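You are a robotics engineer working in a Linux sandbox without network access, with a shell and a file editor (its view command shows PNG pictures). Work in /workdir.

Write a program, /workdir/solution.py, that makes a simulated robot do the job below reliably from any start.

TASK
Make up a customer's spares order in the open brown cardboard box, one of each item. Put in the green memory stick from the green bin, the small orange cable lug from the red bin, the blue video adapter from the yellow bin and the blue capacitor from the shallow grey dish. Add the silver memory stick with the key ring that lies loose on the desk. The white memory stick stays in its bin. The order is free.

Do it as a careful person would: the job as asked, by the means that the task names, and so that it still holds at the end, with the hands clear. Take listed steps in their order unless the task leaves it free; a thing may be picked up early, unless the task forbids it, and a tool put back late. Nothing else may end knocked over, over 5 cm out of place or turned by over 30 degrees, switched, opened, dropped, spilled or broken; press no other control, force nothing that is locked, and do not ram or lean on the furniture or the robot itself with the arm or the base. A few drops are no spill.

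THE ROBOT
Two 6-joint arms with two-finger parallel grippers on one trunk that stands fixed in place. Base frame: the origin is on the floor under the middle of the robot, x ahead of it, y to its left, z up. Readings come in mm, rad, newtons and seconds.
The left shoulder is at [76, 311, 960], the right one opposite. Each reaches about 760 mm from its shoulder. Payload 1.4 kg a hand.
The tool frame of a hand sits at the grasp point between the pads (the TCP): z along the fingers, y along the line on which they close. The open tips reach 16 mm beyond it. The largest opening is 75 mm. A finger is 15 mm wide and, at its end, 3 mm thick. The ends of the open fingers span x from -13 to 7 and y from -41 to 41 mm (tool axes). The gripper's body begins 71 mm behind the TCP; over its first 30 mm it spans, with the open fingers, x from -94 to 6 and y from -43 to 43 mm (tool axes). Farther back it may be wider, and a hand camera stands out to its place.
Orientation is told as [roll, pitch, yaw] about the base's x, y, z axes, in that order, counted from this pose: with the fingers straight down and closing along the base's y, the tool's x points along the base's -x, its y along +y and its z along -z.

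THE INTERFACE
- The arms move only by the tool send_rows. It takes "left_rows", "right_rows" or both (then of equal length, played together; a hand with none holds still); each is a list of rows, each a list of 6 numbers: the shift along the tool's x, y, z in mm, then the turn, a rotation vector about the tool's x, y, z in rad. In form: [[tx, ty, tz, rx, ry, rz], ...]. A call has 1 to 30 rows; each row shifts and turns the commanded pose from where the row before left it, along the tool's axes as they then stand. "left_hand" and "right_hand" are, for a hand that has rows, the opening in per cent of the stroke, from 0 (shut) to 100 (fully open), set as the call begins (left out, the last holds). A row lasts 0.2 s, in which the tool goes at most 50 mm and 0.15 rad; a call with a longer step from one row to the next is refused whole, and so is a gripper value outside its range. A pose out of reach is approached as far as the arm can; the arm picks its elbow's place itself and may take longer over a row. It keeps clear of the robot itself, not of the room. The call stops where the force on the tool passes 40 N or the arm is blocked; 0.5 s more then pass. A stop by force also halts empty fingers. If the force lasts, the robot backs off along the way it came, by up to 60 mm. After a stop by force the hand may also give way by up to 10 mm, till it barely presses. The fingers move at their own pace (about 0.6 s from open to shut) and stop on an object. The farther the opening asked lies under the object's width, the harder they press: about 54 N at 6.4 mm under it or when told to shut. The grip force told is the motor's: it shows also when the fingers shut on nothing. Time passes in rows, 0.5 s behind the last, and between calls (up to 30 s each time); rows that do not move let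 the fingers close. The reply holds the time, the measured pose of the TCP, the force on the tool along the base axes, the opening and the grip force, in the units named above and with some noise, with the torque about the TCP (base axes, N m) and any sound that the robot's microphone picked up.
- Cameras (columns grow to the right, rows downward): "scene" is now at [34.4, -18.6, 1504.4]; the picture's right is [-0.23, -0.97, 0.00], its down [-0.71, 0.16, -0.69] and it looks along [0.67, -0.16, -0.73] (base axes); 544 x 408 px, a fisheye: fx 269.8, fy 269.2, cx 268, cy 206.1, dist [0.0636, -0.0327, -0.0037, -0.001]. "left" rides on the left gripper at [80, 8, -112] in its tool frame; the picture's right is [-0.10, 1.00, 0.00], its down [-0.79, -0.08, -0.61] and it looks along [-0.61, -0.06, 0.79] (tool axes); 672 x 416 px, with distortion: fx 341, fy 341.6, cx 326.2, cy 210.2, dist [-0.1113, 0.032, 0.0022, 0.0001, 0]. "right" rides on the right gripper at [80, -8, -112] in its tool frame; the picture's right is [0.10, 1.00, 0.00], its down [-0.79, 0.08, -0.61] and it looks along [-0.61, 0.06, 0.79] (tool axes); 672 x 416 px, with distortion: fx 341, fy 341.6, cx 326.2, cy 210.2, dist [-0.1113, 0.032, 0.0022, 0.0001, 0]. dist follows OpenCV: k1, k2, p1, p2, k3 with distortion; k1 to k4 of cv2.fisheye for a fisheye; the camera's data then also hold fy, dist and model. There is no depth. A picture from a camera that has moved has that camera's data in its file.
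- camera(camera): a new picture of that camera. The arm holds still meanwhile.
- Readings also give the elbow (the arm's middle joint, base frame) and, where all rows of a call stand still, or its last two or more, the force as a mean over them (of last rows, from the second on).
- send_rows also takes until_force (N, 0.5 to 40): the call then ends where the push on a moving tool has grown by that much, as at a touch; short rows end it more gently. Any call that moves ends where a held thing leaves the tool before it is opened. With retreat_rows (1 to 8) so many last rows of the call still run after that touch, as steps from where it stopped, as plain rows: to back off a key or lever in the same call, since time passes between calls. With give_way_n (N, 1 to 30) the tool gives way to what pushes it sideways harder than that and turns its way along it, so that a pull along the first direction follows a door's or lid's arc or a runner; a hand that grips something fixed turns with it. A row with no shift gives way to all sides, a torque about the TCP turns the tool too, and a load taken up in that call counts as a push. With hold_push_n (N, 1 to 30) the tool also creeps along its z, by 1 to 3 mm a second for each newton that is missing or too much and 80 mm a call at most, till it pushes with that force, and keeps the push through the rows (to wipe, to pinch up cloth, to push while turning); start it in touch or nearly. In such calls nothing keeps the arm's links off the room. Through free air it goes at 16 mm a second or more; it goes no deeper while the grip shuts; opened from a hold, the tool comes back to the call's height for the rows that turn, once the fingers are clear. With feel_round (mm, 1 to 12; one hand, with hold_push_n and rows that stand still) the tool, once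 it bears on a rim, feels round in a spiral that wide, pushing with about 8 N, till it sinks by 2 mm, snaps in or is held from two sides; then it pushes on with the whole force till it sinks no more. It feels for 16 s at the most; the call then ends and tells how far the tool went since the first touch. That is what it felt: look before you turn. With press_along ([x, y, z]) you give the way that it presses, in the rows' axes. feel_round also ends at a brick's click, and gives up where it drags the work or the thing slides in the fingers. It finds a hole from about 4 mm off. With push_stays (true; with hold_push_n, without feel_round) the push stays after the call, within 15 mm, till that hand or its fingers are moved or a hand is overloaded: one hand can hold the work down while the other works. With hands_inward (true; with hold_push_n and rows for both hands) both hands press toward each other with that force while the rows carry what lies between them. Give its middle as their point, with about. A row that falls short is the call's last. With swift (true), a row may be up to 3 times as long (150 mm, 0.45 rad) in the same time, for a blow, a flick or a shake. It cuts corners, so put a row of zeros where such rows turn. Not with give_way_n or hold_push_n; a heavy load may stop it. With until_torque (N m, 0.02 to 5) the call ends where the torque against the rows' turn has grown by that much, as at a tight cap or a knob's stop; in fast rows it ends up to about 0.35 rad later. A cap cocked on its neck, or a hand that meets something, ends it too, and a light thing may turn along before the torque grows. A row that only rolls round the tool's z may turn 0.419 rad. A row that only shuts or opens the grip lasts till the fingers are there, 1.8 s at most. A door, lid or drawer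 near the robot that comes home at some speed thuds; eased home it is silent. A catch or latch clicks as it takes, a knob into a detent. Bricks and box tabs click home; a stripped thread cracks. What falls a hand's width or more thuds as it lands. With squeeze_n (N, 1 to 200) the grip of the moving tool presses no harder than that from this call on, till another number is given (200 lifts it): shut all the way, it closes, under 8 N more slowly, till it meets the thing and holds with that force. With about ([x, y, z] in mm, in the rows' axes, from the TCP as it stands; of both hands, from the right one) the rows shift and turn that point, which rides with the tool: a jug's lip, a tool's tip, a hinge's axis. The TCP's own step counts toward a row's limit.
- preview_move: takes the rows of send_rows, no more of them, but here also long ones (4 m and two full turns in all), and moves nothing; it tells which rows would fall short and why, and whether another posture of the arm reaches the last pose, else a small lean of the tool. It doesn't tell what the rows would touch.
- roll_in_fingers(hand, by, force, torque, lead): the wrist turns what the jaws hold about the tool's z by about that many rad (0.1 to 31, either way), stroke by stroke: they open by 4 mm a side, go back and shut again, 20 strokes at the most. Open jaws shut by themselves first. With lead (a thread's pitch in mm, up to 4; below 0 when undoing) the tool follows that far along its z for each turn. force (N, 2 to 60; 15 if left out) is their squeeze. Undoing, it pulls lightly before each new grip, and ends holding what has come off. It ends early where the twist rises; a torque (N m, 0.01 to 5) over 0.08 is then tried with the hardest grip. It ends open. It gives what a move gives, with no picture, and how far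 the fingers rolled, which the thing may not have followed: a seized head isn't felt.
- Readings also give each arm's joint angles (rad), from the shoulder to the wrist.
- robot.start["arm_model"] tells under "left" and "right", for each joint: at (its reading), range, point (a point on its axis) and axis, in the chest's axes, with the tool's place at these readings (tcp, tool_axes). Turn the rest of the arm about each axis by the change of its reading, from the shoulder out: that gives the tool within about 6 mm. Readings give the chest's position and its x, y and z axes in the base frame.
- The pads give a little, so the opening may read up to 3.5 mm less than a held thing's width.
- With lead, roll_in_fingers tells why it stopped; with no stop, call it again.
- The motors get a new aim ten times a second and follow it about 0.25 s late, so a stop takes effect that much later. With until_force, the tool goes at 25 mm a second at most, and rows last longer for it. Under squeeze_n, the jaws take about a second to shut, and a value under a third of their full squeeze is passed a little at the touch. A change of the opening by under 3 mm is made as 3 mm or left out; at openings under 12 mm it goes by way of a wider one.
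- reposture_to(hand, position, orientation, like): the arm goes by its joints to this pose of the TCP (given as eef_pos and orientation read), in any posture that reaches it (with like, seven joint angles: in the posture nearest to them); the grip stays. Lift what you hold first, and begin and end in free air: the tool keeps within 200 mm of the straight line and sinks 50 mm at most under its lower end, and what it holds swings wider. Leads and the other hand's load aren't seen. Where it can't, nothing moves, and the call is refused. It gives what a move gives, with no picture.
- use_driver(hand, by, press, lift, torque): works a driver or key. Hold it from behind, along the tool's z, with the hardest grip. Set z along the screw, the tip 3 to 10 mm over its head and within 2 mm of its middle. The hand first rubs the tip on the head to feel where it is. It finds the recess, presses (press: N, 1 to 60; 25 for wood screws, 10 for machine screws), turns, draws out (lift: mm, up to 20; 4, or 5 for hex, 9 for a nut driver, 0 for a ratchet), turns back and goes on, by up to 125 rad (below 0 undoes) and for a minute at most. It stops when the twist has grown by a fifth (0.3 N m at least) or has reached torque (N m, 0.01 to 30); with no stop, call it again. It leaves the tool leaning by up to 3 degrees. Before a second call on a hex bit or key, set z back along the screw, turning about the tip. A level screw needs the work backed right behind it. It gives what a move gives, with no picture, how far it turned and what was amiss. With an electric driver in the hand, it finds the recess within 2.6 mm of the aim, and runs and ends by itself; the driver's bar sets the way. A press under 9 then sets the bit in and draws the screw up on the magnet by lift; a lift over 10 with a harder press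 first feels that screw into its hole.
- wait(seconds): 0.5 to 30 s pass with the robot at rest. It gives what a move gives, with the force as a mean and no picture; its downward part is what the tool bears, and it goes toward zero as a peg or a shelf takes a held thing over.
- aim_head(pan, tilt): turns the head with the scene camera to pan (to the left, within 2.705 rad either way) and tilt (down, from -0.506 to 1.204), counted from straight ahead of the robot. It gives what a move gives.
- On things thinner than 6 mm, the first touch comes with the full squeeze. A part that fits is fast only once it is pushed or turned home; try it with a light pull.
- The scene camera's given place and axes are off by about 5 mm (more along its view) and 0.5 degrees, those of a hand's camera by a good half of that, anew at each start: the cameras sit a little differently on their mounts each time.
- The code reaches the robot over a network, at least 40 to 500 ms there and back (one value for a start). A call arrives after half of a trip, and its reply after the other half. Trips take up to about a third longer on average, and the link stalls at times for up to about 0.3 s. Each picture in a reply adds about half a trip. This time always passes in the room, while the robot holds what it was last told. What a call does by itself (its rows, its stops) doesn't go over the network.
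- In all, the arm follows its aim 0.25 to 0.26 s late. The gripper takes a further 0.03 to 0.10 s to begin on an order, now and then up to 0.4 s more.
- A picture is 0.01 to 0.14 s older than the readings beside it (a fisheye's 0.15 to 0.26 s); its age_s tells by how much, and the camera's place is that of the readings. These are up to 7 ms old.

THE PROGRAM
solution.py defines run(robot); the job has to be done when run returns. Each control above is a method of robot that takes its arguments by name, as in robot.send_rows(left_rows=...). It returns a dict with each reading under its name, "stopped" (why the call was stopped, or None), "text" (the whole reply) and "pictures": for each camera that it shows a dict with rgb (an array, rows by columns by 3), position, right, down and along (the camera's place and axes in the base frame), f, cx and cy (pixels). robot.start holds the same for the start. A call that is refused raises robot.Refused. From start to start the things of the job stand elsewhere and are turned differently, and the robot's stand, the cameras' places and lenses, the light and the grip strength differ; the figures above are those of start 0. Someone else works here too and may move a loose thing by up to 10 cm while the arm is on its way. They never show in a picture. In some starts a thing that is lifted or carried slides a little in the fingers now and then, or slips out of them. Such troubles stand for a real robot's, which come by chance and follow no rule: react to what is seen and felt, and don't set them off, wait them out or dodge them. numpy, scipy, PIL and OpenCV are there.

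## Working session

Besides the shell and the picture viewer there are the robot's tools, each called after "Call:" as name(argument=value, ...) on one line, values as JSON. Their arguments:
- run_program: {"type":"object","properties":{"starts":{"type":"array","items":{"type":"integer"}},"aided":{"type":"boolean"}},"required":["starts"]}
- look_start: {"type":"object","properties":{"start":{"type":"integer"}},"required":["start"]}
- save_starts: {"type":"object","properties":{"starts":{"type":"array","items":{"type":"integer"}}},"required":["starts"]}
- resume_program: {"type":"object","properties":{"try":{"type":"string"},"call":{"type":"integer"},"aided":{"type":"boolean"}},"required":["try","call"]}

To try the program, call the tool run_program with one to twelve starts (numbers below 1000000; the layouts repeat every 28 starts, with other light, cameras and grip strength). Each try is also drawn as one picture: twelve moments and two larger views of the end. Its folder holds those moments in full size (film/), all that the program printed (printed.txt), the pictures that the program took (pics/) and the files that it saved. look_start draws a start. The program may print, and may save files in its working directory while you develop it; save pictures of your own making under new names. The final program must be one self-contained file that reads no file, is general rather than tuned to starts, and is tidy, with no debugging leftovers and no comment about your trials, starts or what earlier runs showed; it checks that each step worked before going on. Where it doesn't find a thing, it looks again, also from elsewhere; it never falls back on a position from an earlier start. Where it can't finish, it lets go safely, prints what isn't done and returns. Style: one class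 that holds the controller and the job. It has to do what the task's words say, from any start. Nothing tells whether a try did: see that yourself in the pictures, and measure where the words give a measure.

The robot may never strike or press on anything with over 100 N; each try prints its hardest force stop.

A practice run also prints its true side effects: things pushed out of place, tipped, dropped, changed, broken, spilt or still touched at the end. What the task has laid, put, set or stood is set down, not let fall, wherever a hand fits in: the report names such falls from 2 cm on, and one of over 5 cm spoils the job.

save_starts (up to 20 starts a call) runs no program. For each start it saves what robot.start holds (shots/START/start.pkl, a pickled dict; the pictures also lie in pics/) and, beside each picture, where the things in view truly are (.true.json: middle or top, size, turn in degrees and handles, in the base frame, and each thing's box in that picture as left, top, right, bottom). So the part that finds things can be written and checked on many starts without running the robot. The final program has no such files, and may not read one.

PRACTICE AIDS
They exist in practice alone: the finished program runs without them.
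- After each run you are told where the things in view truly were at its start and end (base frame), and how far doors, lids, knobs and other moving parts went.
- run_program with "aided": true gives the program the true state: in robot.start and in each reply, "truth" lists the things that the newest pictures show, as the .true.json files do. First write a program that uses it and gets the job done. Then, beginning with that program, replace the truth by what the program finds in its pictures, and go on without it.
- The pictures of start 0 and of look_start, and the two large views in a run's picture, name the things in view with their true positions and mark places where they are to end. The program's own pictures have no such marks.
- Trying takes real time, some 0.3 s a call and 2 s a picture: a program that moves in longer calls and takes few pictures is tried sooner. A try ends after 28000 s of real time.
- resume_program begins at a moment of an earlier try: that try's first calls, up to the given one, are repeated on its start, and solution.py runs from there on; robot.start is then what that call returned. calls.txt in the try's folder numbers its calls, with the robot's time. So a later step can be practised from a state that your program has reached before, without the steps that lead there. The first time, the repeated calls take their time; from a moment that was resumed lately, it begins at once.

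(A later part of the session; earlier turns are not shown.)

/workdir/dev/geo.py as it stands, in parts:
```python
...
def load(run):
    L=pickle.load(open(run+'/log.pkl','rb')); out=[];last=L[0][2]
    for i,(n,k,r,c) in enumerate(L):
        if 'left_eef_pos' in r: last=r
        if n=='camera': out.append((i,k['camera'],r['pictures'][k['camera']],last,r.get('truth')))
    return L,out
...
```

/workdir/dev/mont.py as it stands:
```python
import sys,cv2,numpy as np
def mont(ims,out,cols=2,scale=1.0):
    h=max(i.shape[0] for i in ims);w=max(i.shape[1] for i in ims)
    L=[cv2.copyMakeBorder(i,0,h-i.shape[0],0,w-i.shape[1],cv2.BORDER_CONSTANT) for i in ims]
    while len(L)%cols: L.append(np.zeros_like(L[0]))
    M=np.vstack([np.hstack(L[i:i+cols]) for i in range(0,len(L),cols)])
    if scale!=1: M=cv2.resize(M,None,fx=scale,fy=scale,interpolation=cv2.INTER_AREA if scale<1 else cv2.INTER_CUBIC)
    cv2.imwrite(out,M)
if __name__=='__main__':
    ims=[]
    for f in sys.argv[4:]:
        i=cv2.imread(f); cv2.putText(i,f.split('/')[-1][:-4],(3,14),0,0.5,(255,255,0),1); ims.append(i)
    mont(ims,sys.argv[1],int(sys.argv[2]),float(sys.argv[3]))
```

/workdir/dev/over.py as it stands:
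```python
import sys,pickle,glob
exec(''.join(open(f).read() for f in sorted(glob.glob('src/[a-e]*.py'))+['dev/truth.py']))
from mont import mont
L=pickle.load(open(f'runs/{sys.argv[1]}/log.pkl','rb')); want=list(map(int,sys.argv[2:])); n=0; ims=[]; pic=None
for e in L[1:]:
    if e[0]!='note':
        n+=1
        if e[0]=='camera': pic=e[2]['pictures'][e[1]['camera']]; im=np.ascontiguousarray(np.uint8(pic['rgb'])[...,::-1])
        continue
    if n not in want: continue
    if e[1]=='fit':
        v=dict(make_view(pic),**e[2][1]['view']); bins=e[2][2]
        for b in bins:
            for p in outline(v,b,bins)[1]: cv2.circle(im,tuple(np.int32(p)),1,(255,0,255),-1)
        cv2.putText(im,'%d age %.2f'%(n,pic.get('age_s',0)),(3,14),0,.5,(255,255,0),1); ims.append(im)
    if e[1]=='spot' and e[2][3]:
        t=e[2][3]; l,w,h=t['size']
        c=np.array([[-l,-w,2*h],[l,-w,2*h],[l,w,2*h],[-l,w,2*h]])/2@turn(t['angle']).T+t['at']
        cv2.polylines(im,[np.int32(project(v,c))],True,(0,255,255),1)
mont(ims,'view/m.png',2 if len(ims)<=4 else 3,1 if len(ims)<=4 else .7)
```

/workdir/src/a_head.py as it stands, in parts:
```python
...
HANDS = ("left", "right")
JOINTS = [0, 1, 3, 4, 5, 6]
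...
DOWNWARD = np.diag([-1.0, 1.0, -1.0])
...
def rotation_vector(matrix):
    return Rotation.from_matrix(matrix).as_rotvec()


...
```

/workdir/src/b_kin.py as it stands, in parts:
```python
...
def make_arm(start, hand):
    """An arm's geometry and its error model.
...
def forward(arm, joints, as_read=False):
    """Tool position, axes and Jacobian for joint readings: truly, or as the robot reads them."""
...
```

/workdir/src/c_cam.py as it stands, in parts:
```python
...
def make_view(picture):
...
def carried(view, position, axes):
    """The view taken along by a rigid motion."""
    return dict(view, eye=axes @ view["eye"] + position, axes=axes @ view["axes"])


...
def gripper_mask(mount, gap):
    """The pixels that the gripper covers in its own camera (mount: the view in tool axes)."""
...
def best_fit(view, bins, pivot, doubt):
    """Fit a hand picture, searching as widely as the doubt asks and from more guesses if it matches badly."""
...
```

View /workdir/view/m.png

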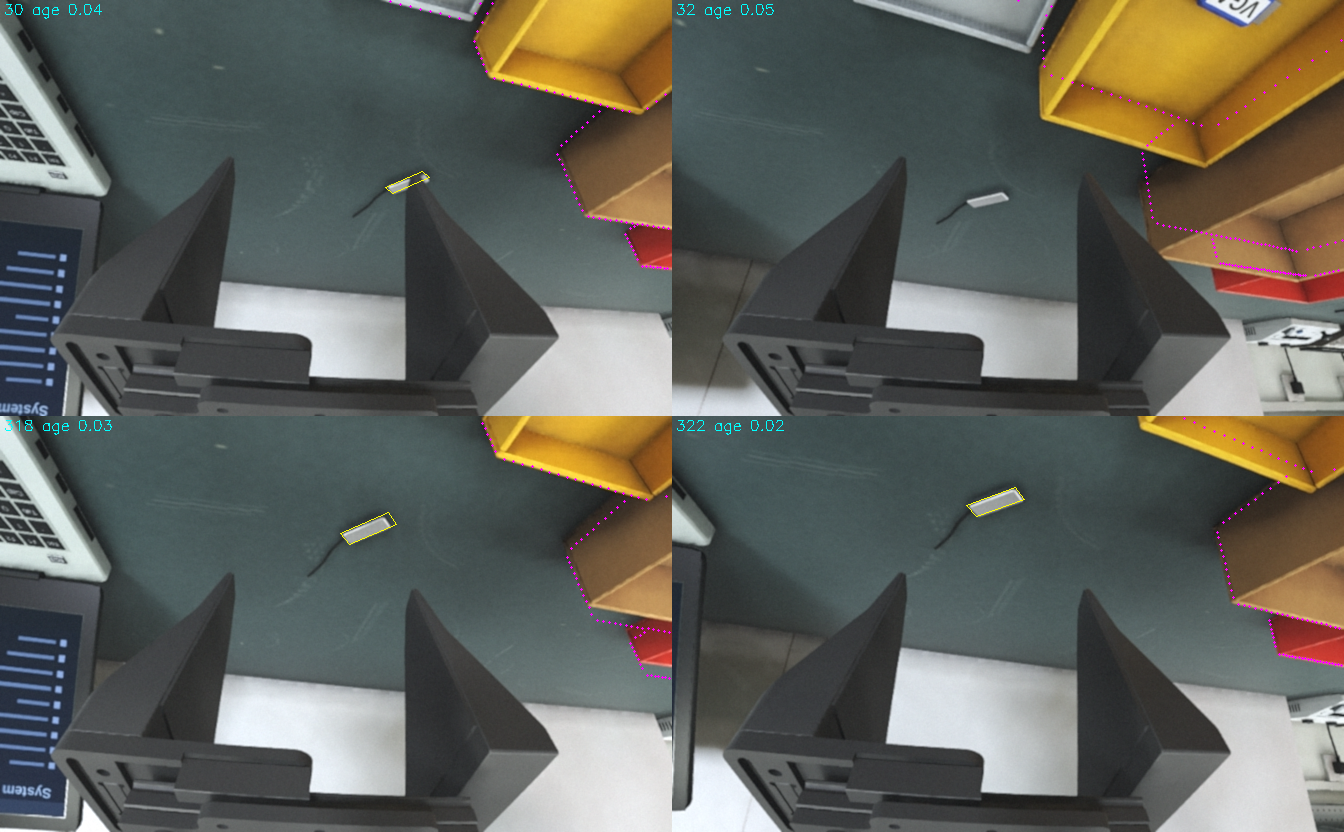

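```bash
cd /workdir; cat > dev/t30.py <<'E'
import sys,pickle,glob
exec(''.join(open(f).read() for f in sorted(glob.glob('src/[a-e]*.py'))))
np.set_printoptions(precision=1,suppress=True,linewidth=200)
for run in sys.argv[1:]:
    L=pickle.load(open(f'runs/{run}/log.pkl','rb')); st=L[0][2]; n=0; last=st; mounts={}
    def rp(r,h): return np.array(r[h+'_eef_pos']),Rotation.from_euler('xyz',r[h+'_orientation']).as_matrix()@DOWNWARD
    for h in HANDS:
        p,R=rp(st,h); mounts[h]=carried(make_view(st['pictures'][h]),-R.T@p,R.T)
    out=[]
    for e in L[1:]:
        if e[0]=='note':
            if e[1]=='fit' and out and (out[-1][1]>2 or out[-1][2]>.5 or (e[2][1]['count']<.65*sum(v[1] for v in e[2][1]['matched'].values()) and sum(v[1] for v in e[2][1]['matched'].values())>40)): print(run,'%d moved %.1f mm %.1f deg age %.2f'%out[-1],e[2][1]['count'],sum(v[1] for v in e[2][1]['matched'].values()),np.round(last[h+'_joint angles'],2))
            continue
        n+=1
        if e[0]=='camera':
            h=e[1]['camera']
            if h=='scene': continue
            pic=e[2]['pictures'][h]; v=make_view(pic); p,R=rp(last,h); m=carried(mounts[h],p,R)
            out.append((n,np.linalg.norm(m['eye']-v['eye']),np.degrees(np.linalg.norm(rotation_vector(m['axes']@v['axes'].T))),pic['age_s']))
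            keys=list(e[2].keys())
        elif 'left_eef_pos' in e[2]: last=e[2]
    print(run,len(out),np.percentile(np.array(out)[:,1:],[50,90,100],axis=0).round(2).tolist(),keys)
E
python3 dev/t30.py 014_start20 014_start21 014_start5 014_start15 014_start12 013_start1 013_start7
```

```text
014_start20 32 moved 0.4 mm 0.2 deg age 0.05 1 136 [0.2 0.9 0.  1.  0.8 1.5 0.1]
014_start20 135 moved 1.1 mm 0.3 deg age 0.05 37 100 [0.1 1.1 0.  0.6 1.3 1.5 0.1]
014_start20 192 moved 0.4 mm 0.1 deg age 0.04 108 167 [ 0.2  0.5  0.   1.9  0.3  1.5 -0.1]
014_start20 223 moved 2.4 mm 0.1 deg age 0.03 86 100 [ 0.1  0.6  0.   1.4  1.1  1.5 -1.5]
014_start20 226 moved 2.2 mm 0.2 deg age 0.03 78 88 [ 0.1  0.7  0.   1.5  0.9  1.4 -1.5]
014_start20 228 moved 2.1 mm 0.1 deg age 0.05 69 80 [ 0.1  0.7  0.   1.6  0.8  1.4 -1.5]
014_start20 238 moved 2.6 mm 0.2 deg age 0.04 110 135 [ 0.4  1.   0.   0.7  1.3  1.5 -0.9]
014_start20 240 moved 2.0 mm 0.2 deg age 0.04 86 113 [ 0.4  1.   0.   0.8  1.2  1.5 -0.9]
014_start20 318 moved 1.0 mm 0.3 deg age 0.03 38 77 [0.1 1.  0.  0.6 1.2 1.5 0.1]
014_start20 322 moved 0.4 mm 0.1 deg age 0.02 54 86 [0.2 0.9 0.  0.8 0.9 1.5 0. ]
014_start20 101 [[1.01, 0.12, 0.04], [1.68, 0.2, 0.05], [2.58, 0.42, 0.05]] ['stopped', 'text', 'taken', 'truth', 'pictures']
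014_start21 163 moved 2.4 mm 0.1 deg age 0.04 91 105 [-0.2  0.5  0.   1.6  1.   1.6  1.4]
014_start21 165 moved 2.2 mm 0.1 deg age 0.05 79 86 [-0.2  0.5  0.   1.8  0.8  1.6  1.4]
014_start21 167 moved 2.1 mm 0.1 deg age 0.04 48 57 [-0.2  0.6  0.   1.8  0.7  1.6  1.3]
014_start21 171 moved 2.2 mm 0.1 deg age 0.03 46 48 [-0.2  0.7  0.   1.8  0.7  1.6  1.4]
014_start21 63 [[0.77, 0.11, 0.04], [1.71, 0.19, 0.05], [2.35, 0.41, 0.05]] ['stopped', 'text', 'taken', 'truth', 'pictures']
014_start5 96 moved 0.9 mm 0.1 deg age 0.04 73 117 [ 0.4  0.5  0.   2.2 -0.1  1.6  0.1]
014_start5 106 moved 0.8 mm 0.1 deg age 0.04 116 183 [ 0.3  0.3  0.   2.2  0.1  1.5 -0.1]
014_start5 110 moved 1.1 mm 0.1 deg age 0.05 47 119 [ 0.3  0.5  0.   2.1 -0.   1.5 -0.1]
014_start5 128 moved 1.0 mm 0.1 deg age 0.03 62 109 [ 0.4  0.5  0.   2.1 -0.   1.6  0.1]
014_start5 155 moved 2.4 mm 0.0 deg age 0.04 94 106 [-0.2  0.5  0.   1.6  1.1  1.5  1.4]
014_start5 157 moved 2.4 mm 0.1 deg age 0.04 83 90 [-0.2  0.5  0.   1.7  0.9  1.5  1.4]
014_start5 159 moved 2.2 mm 0.1 deg age 0.04 55 60 [-0.2  0.6  0.   1.8  0.8  1.5  1.4]
014_start5 163 moved 2.7 mm 0.0 deg age 0.03 42 53 [-0.2  0.7  0.   1.8  0.7  1.5  1.3]
014_start5 169 moved 2.0 mm 0.1 deg age 0.03 124 179 [ 0.3  0.9  0.   1.   1.3  1.6 -0.8]
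014_start5 171 moved 1.7 mm 0.1 deg age 0.04 103 159 [ 0.4  0.9  0.   1.1  1.2  1.5 -0.8]
014_start5 58 [[1.02, 0.09, 0.04], [1.82, 0.16, 0.05], [2.68, 0.26, 0.05]] ['stopped', 'text', 'taken', 'truth', 'pictures']
014_start15 112 moved 1.4 mm 0.1 deg age 0.12 64 121 [ 0.3  0.5  0.   2.3 -0.5  1.6 -0.1]
014_start15 127 moved 0.9 mm 0.1 deg age 0.10 43 104 [ 0.4  0.6  0.   2.2 -0.5  1.6 -0. ]
014_start15 160 moved 2.1 mm 0.1 deg age 0.12 70 80 [-0.2  0.7  0.   1.5  0.9  1.6  1.6]
014_start15 172 moved 1.6 mm 0.1 deg age 0.10 82 133 [ 0.4  0.6  0.   1.4  1.1  1.6 -1. ]
014_start15 174 moved 1.6 mm 0.0 deg age 0.12 65 113 [ 0.4  0.6  0.   1.5  0.9  1.6 -1. ]
014_start15 182 moved 1.7 mm 0.1 deg age 0.12 74 125 [ 0.4  0.6  0.   1.4  1.1  1.6 -1. ]
014_start15 61 [[0.97, 0.09, 0.12], [1.72, 0.15, 0.13], [2.1, 0.19, 0.13]] ['stopped', 'text', 'taken', 'truth', 'pictures']
014_start12 10 moved 2.1 mm 0.2 deg age 0.02 117 141 [ 0.5  0.5  0.   1.3  1.2  1.6 -1. ]
014_start12 77 moved 2.2 mm 0.2 deg age 0.03 186 218 [ 0.7  0.9  0.   0.9  1.3  1.6 -0.8]
014_start12 123 moved 2.2 mm 0.1 deg age 0.04 115 133 [ 0.2  0.5  0.   1.3  1.3  1.6 -1. ]
014_start12 129 moved 2.2 mm 0.1 deg age 0.04 90 103 [ 0.3  0.6  0.   1.5  1.1  1.6 -1.3]
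014_start12 132 moved 2.5 mm 0.0 deg age 0.04 92 101 [ 0.3  0.6  0.   1.6  1.   1.6 -1.3]
014_start12 135 moved 2.5 mm 0.1 deg age 0.01 62 71 [ 0.3  0.7  0.   1.6  0.9  1.6 -1.3]
014_start12 139 moved 2.7 mm 0.2 deg age 0.04 35 48 [ 0.3  0.7  0.   1.6  0.8  1.6 -1.3]
014_start12 52 [[1.06, 0.11, 0.03], [2.16, 0.18, 0.04], [2.65, 0.34, 0.05]] ['stopped', 'text', 'taken', 'truth', 'pictures']
013_start1 29 moved 2.0 mm 0.1 deg age 0.05 26 41 [0.2 0.8 0.  1.1 0.8 1.5 1.4]
013_start1 58 moved 2.1 mm 0.2 deg age 0.05 195 216 [ 0.5  1.   0.   0.8  1.1  1.  -1. ]
013_start1 68 moved 2.1 mm 0.1 deg age 0.03 153 210 [ 0.5  1.   0.   0.7  1.1  1.  -1. ]
013_start1 72 moved 2.4 mm 0.2 deg age 0.02 120 149 [ 0.5  0.6  0.   1.4  1.   1.3 -1.1]
013_start1 75 moved 2.1 mm 0.1 deg age 0.04 123 146 [ 0.5  0.6  0.   1.5  0.8  1.3 -1.1]
013_start1 81 moved 2.0 mm 0.1 deg age 0.03 155 173 [ 0.5  0.7  0.   1.6  0.7  1.4 -1.1]
013_start1 131 moved 2.5 mm 0.2 deg age 0.02 153 186 [ 0.1  0.5  0.   1.4  1.3  1.6 -1. ]
013_start1 137 moved 2.8 mm 0.1 deg age 0.03 92 107 [ 0.2  0.5  0.   1.6  1.1  1.5 -1.4]
013_start1 139 moved 3.1 mm 0.2 deg age 0.02 89 98 [ 0.2  0.5  0.   1.7  0.9  1.6 -1.4]
013_start1 141 moved 3.0 mm 0.2 deg age 0.03 69 74 [ 0.2  0.6  0.   1.8  0.8  1.6 -1.4]
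013_start1 145 moved 3.4 mm 0.2 deg age 0.03 38 52 [ 0.2  0.7  0.   1.8  0.7  1.6 -1.4]
013_start1 151 moved 2.6 mm 0.1 deg age 0.02 144 211 [ 0.5  0.7  0.   1.3  1.2  1.5 -0.5]
013_start1 56 [[1.33, 0.11, 0.03], [2.44, 0.18, 0.05], [3.42, 0.22, 0.05]] ['stopped', 'text', 'taken', 'truth', 'pictures']
013_start7 84 moved 0.6 mm 0.1 deg age 0.02 65 102 [ 0.3  0.5  0.   2.   0.5  1.6 -0. ]
013_start7 107 moved 2.1 mm 0.2 deg age 0.05 163 186 [-0.   0.3  0.   1.6  1.2  1.6  1. ]
013_start7 111 moved 2.3 mm 0.2 deg age 0.04 93 101 [ 0.2  0.3  0.   1.8  1.   1.6 -1.3]
013_start7 113 moved 2.4 mm 0.2 deg age 0.02 88 92 [ 0.2  0.4  0.   2.   0.8  1.6 -1.4]
013_start7 115 moved 2.7 mm 0.1 deg age 0.03 72 73 [ 0.2  0.5  0.   2.   0.7  1.6 -1.4]
013_start7 119 moved 2.7 mm 0.1 deg age 0.05 28 51 [ 0.2  0.5  0.   2.   0.6  1.6 -1.4]
013_start7 170 moved 2.7 mm 0.3 deg age 0.05 74 87 [ 0.6  0.7  0.   1.1  1.3  1.6 -0.9]
013_start7 49 [[0.83, 0.14, 0.03], [2.13, 0.24, 0.05], [2.75, 0.32, 0.05]] ['stopped', 'text', 'taken', 'truth', 'pictures']
```

```bash
cd /workdir; cat > dev/t31.py <<'E'
import sys,pickle,glob
exec(''.join(open(f).read() for f in sorted(glob.glob('src/[a-e]*.py'))))
np.set_printoptions(precision=1,suppress=True,linewidth=200)
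run=sys.argv[1]; lo,hi=int(sys.argv[2]),int(sys.argv[3])
L=pickle.load(open(f'runs/{run}/log.pkl','rb')); st=L[0][2]; n=0; last=st
bins=[e for e in L if e[0]=='note' and e[1]=='fit'][-1][2][2]
prev=None
for e in L[1:]:
    if e[0]=='note':
        if e[1]=='fit' and lo<=n<=hi and h=='right':
            v=make_view(pic); p,R=np.array(last[h+'_eef_pos']),Rotation.from_euler('xyz',last[h+'_orientation']).as_matrix()@DOWNWARD
            v['hidden']=gripper_mask(carried(v,-R.T@p,R.T),last[h+'_finger_gap'])
            mine=dict(v,**e[2][1]['view'])
            f=best_fit(mine,bins,p,np.diag(np.r_[[8]*3,[.05]*3,np.tile([.5,.5,.002],5)]**2))
            if f['count']>50:
                q=np.array(last[h+'_joint angles'])[JOINTS]; arm=make_arm(st,h); J=forward(arm,q,True)[2]
                rv=rotation_vector(f['view']['axes']@v['axes'].T)
                print(n,f['count'],'%.2f'%f['share'],'joints',np.round(q,2).tolist(),'tilt %.0f'%np.degrees(np.arccos(-R[2,2])),'wrist err',np.degrees(np.linalg.solve(J[3:,3:],rv)),'shift',f['view']['eye']-v['eye'],'dq',np.sign(np.round(q-np.array(prev[h+'_joint angles'])[JOINTS],2)).astype(int))
        continue
    n+=1
    if e[0]=='camera': h=e[1]['camera']; pic=e[2]['pictures'][h]
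    elif 'left_eef_pos' in e[2]: prev=last; last=e[2]
E
python3 dev/t31.py 014_start20 0 400
```

```text
6 276 0.92 joints [0.45, 0.56, 1.13, 1.28, 1.57, -0.01] tilt 10 wrist err [-6.3  1.6 -2.7] shift [-6.3  7.6 -9.5] dq [ 1  1 -1 -1 -1  1]
8 122 0.71 joints [0.54, 0.76, 1.04, 1.36, 1.69, 1.18] tilt 7 wrist err [-5.4  2.4 -2.5] shift [-11.2   9.7  -6.2] dq [ 1  1 -1  1  1  1]
10 119 0.75 joints [0.32, 0.78, 1.04, 1.38, 1.39, -1.13] tilt 10 wrist err [-6.5  2.2 -3.2] shift [-9.3 12.  -1.4] dq [-1  1  0  1 -1 -1]
12 134 0.96 joints [0.24, 0.84, 1.03, 0.85, 1.52, 0.03] tilt 24 wrist err [-6.7  1.9 -3.2] shift [-8.   5.  -5.4] dq [-1  1 -1 -1  1  1]
30 76 0.79 joints [0.1, 1.04, 0.63, 1.23, 1.53, 0.06] tilt 14 wrist err [-7.1  1.8 -2.7] shift [-12.2  -0.8  -8.7] dq [ 1  1 -1  1  1 -1]
32 64 0.44 joints [0.23, 0.87, 1.04, 0.85, 1.53, 0.05] tilt 22 wrist err [-4.3  2.2 -4.6] shift [ -5.8  -1.7 -13.7] dq [ 1 -1  1 -1  0 -1]
39 127 0.94 joints [0.23, 0.85, 1.02, 0.87, 1.54, 0.04] tilt 23 wrist err [-6.7  2.1 -2.9] shift [-8.4  2.6 -5.8] dq [ 1  1 -1 -1 -1  1]
53 96 0.81 joints [0.12, 0.97, 0.76, 1.17, 1.54, 0.05] tilt 15 wrist err [-6.8  1.9 -3.1] shift [-12.2   1.9  -9.7] dq [-1  1 -1  1 -1 -1]
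70 130 0.84 joints [0.12, 0.75, 1.16, 1.0, 1.55, 0.05] tilt 14 wrist err [-6.9  1.8 -3.2] shift [ -8.7   2.5 -10.1] dq [-1  1 -1  1 -1 -1]
85 126 0.86 joints [0.1, 0.76, 1.14, 1.0, 1.54, 0.05] tilt 13 wrist err [-6.8  1.9 -3.1] shift [-9.5  2.1 -9.8] dq [-1  1 -1  1 -1 -1]
87 125 0.97 joints [0.22, 0.89, 0.95, 0.91, 1.54, 0.05] tilt 23 wrist err [-6.8  2.2 -2.9] shift [-9.1  2.6 -6.6] dq [ 1  1 -1 -1 -1  0]
102 126 0.84 joints [0.11, 0.78, 1.12, 1.02, 1.54, 0.05] tilt 13 wrist err [-6.9  1.9 -3. ] shift [-9.7  2.2 -9.7] dq [-1  1 -1  1 -1 -1]
117 125 0.83 joints [0.11, 0.77, 1.12, 1.02, 1.54, 0.05] tilt 13 wrist err [-6.9  2.  -3.1] shift [-9.5  2.4 -9.8] dq [-1  1 -1  1 -1 -1]
119 123 0.95 joints [0.22, 0.87, 0.98, 0.89, 1.53, 0.05] tilt 23 wrist err [-6.7  2.2 -2.9] shift [-8.7  2.3 -6.3] dq [ 1  1 -1 -1 -1  0]
135 88 0.91 joints [0.12, 1.07, 0.58, 1.26, 1.53, 0.05] tilt 13 wrist err [-9.3  1.6 -2.9] shift [-6.   1.5 -2.7] dq [-1  1 -1  1 -1 -1]
139 197 0.89 joints [0.43, 0.91, 0.87, 1.3, 1.53, 0.04] tilt 4 wrist err [-6.5  1.9 -2.6] shift [-10.    5.5 -14.2] dq [ 1  1 -1  1  1 -1]
141 193 0.89 joints [0.31, 0.8, 1.08, 1.25, 1.14, -1.18] tilt 24 wrist err [-6.4  2.2 -2.9] shift [-8.  10.8  2. ] dq [-1 -1  1 -1 -1 -1]
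144 145 0.84 joints [0.33, 0.85, 1.2, 1.07, 1.13, -1.15] tilt 25 wrist err [-6.9  2.6 -2.7] shift [-8.1  8.5  2.4] dq [ 1  1 -1  1  0  1]
146 119 0.83 joints [0.35, 0.88, 1.23, 0.99, 1.13, -1.14] tilt 26 wrist err [-6.6  2.1 -2.8] shift [-6.5  8.2  2.1] dq [ 1  1  1 -1  0  1]
150 89 0.67 joints [0.36, 0.94, 1.26, 0.89, 1.13, -1.12] tilt 25 wrist err [-6.6  2.6 -2.9] shift [-7.   9.7  3.1] dq [ 0  0 -1  1  0  0]
156 175 0.79 joints [0.71, 0.9, 0.9, 1.06, 1.75, 0.57] tilt 19 wrist err [-6.1  2.3 -3. ] shift [-6.1 10.8 -9.1] dq [ 1  1 -1 -1  1  1]
159 138 0.74 joints [0.7, 0.99, 0.9, 0.98, 1.75, 0.57] tilt 19 wrist err [-6.4  2.9 -3.5] shift [-10.3  12.9  -9.7] dq [-1  0  1 -1  0  0]
168 166 0.81 joints [0.71, 0.94, 0.84, 1.09, 1.75, 0.57] tilt 18 wrist err [-6.   2.2 -3.2] shift [-5.4  9.8 -9.5] dq [ 1 -1  1  1  1  1]
170 159 0.87 joints [0.2, 0.86, 1.01, 1.39, 1.54, 0.05] tilt 7 wrist err [-6.7  2.2 -3.5] shift [ -9.4   2.4 -16.1] dq [-1 -1  1  1 -1 -1]
172 196 0.88 joints [0.2, 0.63, 1.37, 1.03, 1.55, 0.13] tilt 7 wrist err [-6.8  2.  -2.9] shift [ -9.6   2.9 -12.3] dq [-1 -1  1 -1  1  1]
175 155 0.87 joints [0.2, 0.7, 1.45, 0.87, 1.56, 0.13] tilt 7 wrist err [-6.9  1.9 -3. ] shift [ -9.8   3.2 -12. ] dq [0 1 0 0 0 0]
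177 139 0.84 joints [0.2, 0.74, 1.45, 0.83, 1.56, 0.13] tilt 7 wrist err [-7.   1.9 -3.2] shift [ -9.7   3.  -11.8] dq [ 0  1  0 -1  0  0]
181 76 0.67 joints [0.19, 0.84, 1.45, 0.73, 1.56, 0.13] tilt 7 wrist err [-7.   2.3 -3. ] shift [ -7.4   2.6 -10.9] dq [0 0 0 0 0 0]
185 157 0.83 joints [0.19, 0.83, 1.03, 1.4, 1.55, 0.04] tilt 7 wrist err [-6.8  2.2 -3.4] shift [-10.4   1.9 -16.1] dq [ 0  1 -1  1 -1 -1]
187 251 0.86 joints [0.17, 0.32, 1.88, 0.56, 1.46, -0.08] tilt 23 wrist err [-6.9  2.  -2.9] shift [-7.   4.7 -5.8] dq [-1 -1  1 -1 -1 -1]
189 187 0.75 joints [0.17, 0.44, 1.92, 0.36, 1.46, -0.07] tilt 25 wrist err [-6.9  2.1 -3.5] shift [-5.2  3.5 -3.8] dq [ 0  1  1 -1  0  0]
192 123 0.73 joints [0.17, 0.52, 1.9, 0.32, 1.47, -0.07] tilt 24 wrist err [-7.2  2.6 -3.1] shift [-7.2  3.8 -3.9] dq [ 0  1 -1 -1  1  0]
196 86 0.72 joints [0.18, 0.65, 1.86, 0.23, 1.47, -0.06] tilt 24 wrist err [-6.8  2.2 -3.1] shift [-6.2  2.7 -3.3] dq [ 0  0 -1  1  0  0]
202 203 0.88 joints [0.81, 0.89, 0.94, 0.96, 1.79, 0.56] tilt 23 wrist err [-6.1  2.4 -2.8] shift [-9.1 14.7 -8.4] dq [ 1  1 -1  1  1  1]
204 181 0.92 joints [0.81, 0.99, 0.93, 0.88, 1.8, 0.56] tilt 24 wrist err [-6.2  2.5 -2.9] shift [-11.1  14.3  -8.5] dq [-1  1 -1 -1  1  0]
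212 198 0.89 joints [0.81, 0.9, 0.94, 0.95, 1.8, 0.56] tilt 24 wrist err [-6.1  2.5 -2.8] shift [-8.5 15.  -8.2] dq [ 1 -1  1  1  1  1]
284 128 0.94 joints [0.22, 0.84, 1.03, 0.86, 1.52, 0.03] tilt 23 wrist err [-6.8  2.1 -3. ] shift [-8.3  3.  -6.2] dq [ 1  1 -1 -1 -1  1]
303 123 0.92 joints [0.22, 0.88, 0.98, 0.88, 1.52, 0.03] tilt 24 wrist err [-6.7  2.1 -2.8] shift [-8.3  2.7 -5.6] dq [ 1  1 -1  1  1 -1]
318 69 0.86 joints [0.09, 1.04, 0.61, 1.23, 1.54, 0.05] tilt 15 wrist err [-8.3  1.4 -2.8] shift [-5.9 -0.2 -3.2] dq [-1  1 -1  1 -1 -1]
322 83 0.92 joints [0.16, 0.95, 0.85, 0.92, 1.53, 0.04] tilt 24 wrist err [-6.7  2.  -3.1] shift [-9.9  2.3 -5.2] dq [-1  1 -1  1 -1 -1]
337 107 0.91 joints [-0.01, 0.85, 0.96, 1.25, 1.53, 0.05] tilt 5 wrist err [-7.1  2.1 -2.8] shift [-13.8  -1.4 -11.8] dq [ 1  1 -1  1  1 -1]
354 180 0.94 joints [0.56, 0.91, 0.88, 1.23, 1.19, -0.95] tilt 23 wrist err [-6.3  2.1 -2.8] shift [-7.  13.3 -1.3] dq [ 1 -1  1 -1 -1 -1]
357 163 0.93 joints [0.59, 0.93, 1.0, 1.09, 1.16, -0.94] tilt 24 wrist err [-6.4  2.1 -2.9] shift [-6.9 13.1 -2.1] dq [ 0  1 -1  1 -1  1]
365 189 0.94 joints [0.56, 0.88, 0.92, 1.2, 1.16, -0.96] tilt 24 wrist err [-6.2  2.1 -3.1] shift [-7.6 14.6 -0.8] dq [-1 -1 -1  1 -1 -1]
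```

```bash
cd /workdir; python3 dev/over.py 014_start20 32 39 135 53; python3 - <<'E'
import pickle,numpy as np
np.set_printoptions(precision=3,suppress=True,linewidth=200)
L=pickle.load(open('runs/014_start20/log.pkl','rb')); n=0
for e in L[1:]:
    if e[0]=='note': continue
    n+=1
    if n in (30,32,39,135,53):
        p=e[2]['pictures']['right']; print(n,p['position'],p['along'],p['age_s'],e[2]['taken'],e[2]['text'][:100].replace('\n',' '))
    if n in (31,38): print(e[2]['right_joint angles'],e[2]['right_eef_pos'],e[2]['right_orientation'],e[2]['right_ft_torque'],e[2]['time'])
E
```

```text
30 [ 467.1 -259.6  973.2] [ 0.777  0.13  -0.615] 0.038  taken
[0.229, 0.871, 0.0, 1.044, 0.852, 1.534, 0.047] [564.9, -174.4, 865.1] [0.056, -0.375, 0.178] [0.09, -0.1, 0.01] 65.6
32 [ 454.5 -208.9  938.8] [ 0.821  0.254 -0.512] 0.048  taken
[0.23, 0.85, 0.0, 1.018, 0.874, 1.538, 0.04] [567.6, -173.9, 881.3] [0.049, -0.398, 0.187] [0.01, 0.08, 0.04] 79.5
39 [ 456.8 -208.6  952.5] [ 0.834  0.257 -0.488] 0.03  taken
53 [ 458.5 -251.6  976.7] [ 0.778  0.143 -0.611] 0.037  taken
135 [ 466.9 -250.3  973.9] [ 0.763  0.153 -0.628] 0.047  taken
```

View /workdir/view/m.png

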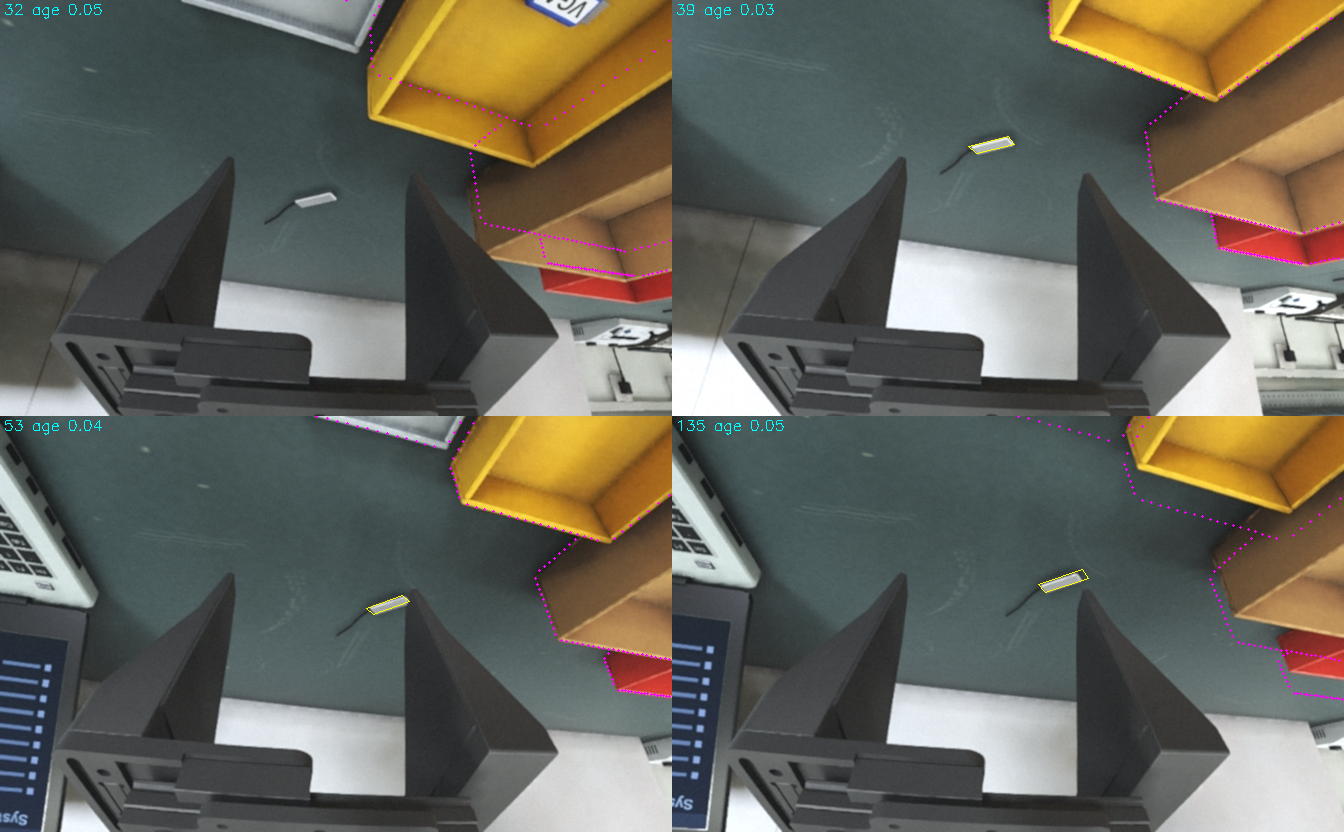

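```bash
cd /workdir; cat > solution.py <<'E'
import pickle, numpy as np
def run(robot):
    out=[]
    for i in range(5):
        p=robot.camera(camera='right')['pictures']['right']; out.append(p)
        print(i,p['position'],p['along'],p['age_s'])
        if i>=1:
            r=robot.wait(seconds=0.5); print('  ',r['time'],r['right_joint angles'],r['right_force'])
    pickle.dump(out,open('seq.pkl','wb'))
E
sed -n 28,34p runs/014_start20/calls.txt | cut -c1-150
```

```text
28 58.3 s send_rows
29 62.7 s send_rows
30 62.9 s camera
31 65.6 s send_rows
32 65.8 s camera
33 67.1 s send_rows
34 71.1 s send_rows
```

Call:
resume_program(try="014_start20", call=31)

```text
start 20: the program ran to its end; ended at 72 s after 9 calls; force stops 0; side effects: none; picture: runs/015_start20/film.png
truly, at the start (base frame, mm): memory stick middle [490.0, 277.0, 768.0], turned 180.0 degrees; shipping box middle [520.0, 80.0, 795.0], turned 180.0 degrees; cable lug middle [670.0, 270.0, 769.0], turned -178.0 degrees; video adapter middle [480.0, -87.0, 771.0], turned 180.0 degrees; capacitor middle [480.0, -205.0, 776.0], turned 180.0 degrees; keyring memory stick middle [748.0, -145.0, 763.0], turned 47.0 degrees; untested bin middle [480.0, -90.0, 780.0], turned 180.0 degrees; parts dish middle [480.0, -205.0, 766.0], turned 180.0 degrees; memory stick middle [490.0, 357.0, 768.0], turned 180.0 degrees; passed bin middle [490.0, 290.0, 785.0], turned 180.0 degrees
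truly, at the end (base frame, mm): memory stick middle [490.0, 277.0, 768.0], turned 180.0 degrees; shipping box middle [520.0, 80.0, 795.0], turned 180.0 degrees; video adapter middle [480.0, -87.0, 771.0], turned 180.0 degrees; keyring memory stick middle [748.0, -145.0, 763.0], turned 47.0 degrees; parts dish middle [480.0, -205.0, 766.0], turned 180.0 degrees; untested bin middle [480.0, -90.0, 780.0], turned 180.0 degrees; memory stick middle [490.0, 357.0, 768.0], turned 180.0 degrees; passed bin middle [490.0, 290.0, 785.0], turned 180.0 degrees
0 [ 454.8 -208.7  939. ] [ 0.8209  0.2535 -0.5117] 0.048
1 [ 453.7 -209.2  938.3] [ 0.8188  0.253  -0.5152] 0.021
   67.4 [0.229, 0.871, 0.0, 1.04, 0.853, 1.532, 0.047] [-3.7, -1.5, -2.0]
2 [ 455.3 -208.8  939.9] [ 0.8231  0.2542 -0.5077] 0.018
   69.0 [0.229, 0.869, 0.0, 1.038, 0.853, 1.532, 0.047] [-3.1, -1.6, -2.5]
3 [ 455.3 -208.7  940. ] [ 0.8234  0.2544 -0.5072] 0.048
   70.5 [0.229, 0.869, 0.0, 1.038, 0.853, 1.532, 0.047] [-2.9, -1.3, -2.5]
4 [ 455.4 -208.7  940.2] [ 0.8237  0.2545 -0.5066] 0.034
   72.0 [0.229, 0.869, 0.0, 1.038, 0.853, 1.532, 0.047] [-3.3, -1.0, -2.0]
```

```bash
cd /workdir; python3 - <<'E'
import pickle,numpy as np,cv2,sys
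sys.path.insert(0,'dev')
from mont import mont
S=pickle.load(open('runs/015_start20/seq.pkl','rb'))
ims=[np.ascontiguousarray(np.uint8(p['rgb'])[...,::-1]) for p in S]
mont(ims,'view/m.png',3,.6)
E
```

```text
(no output)
```

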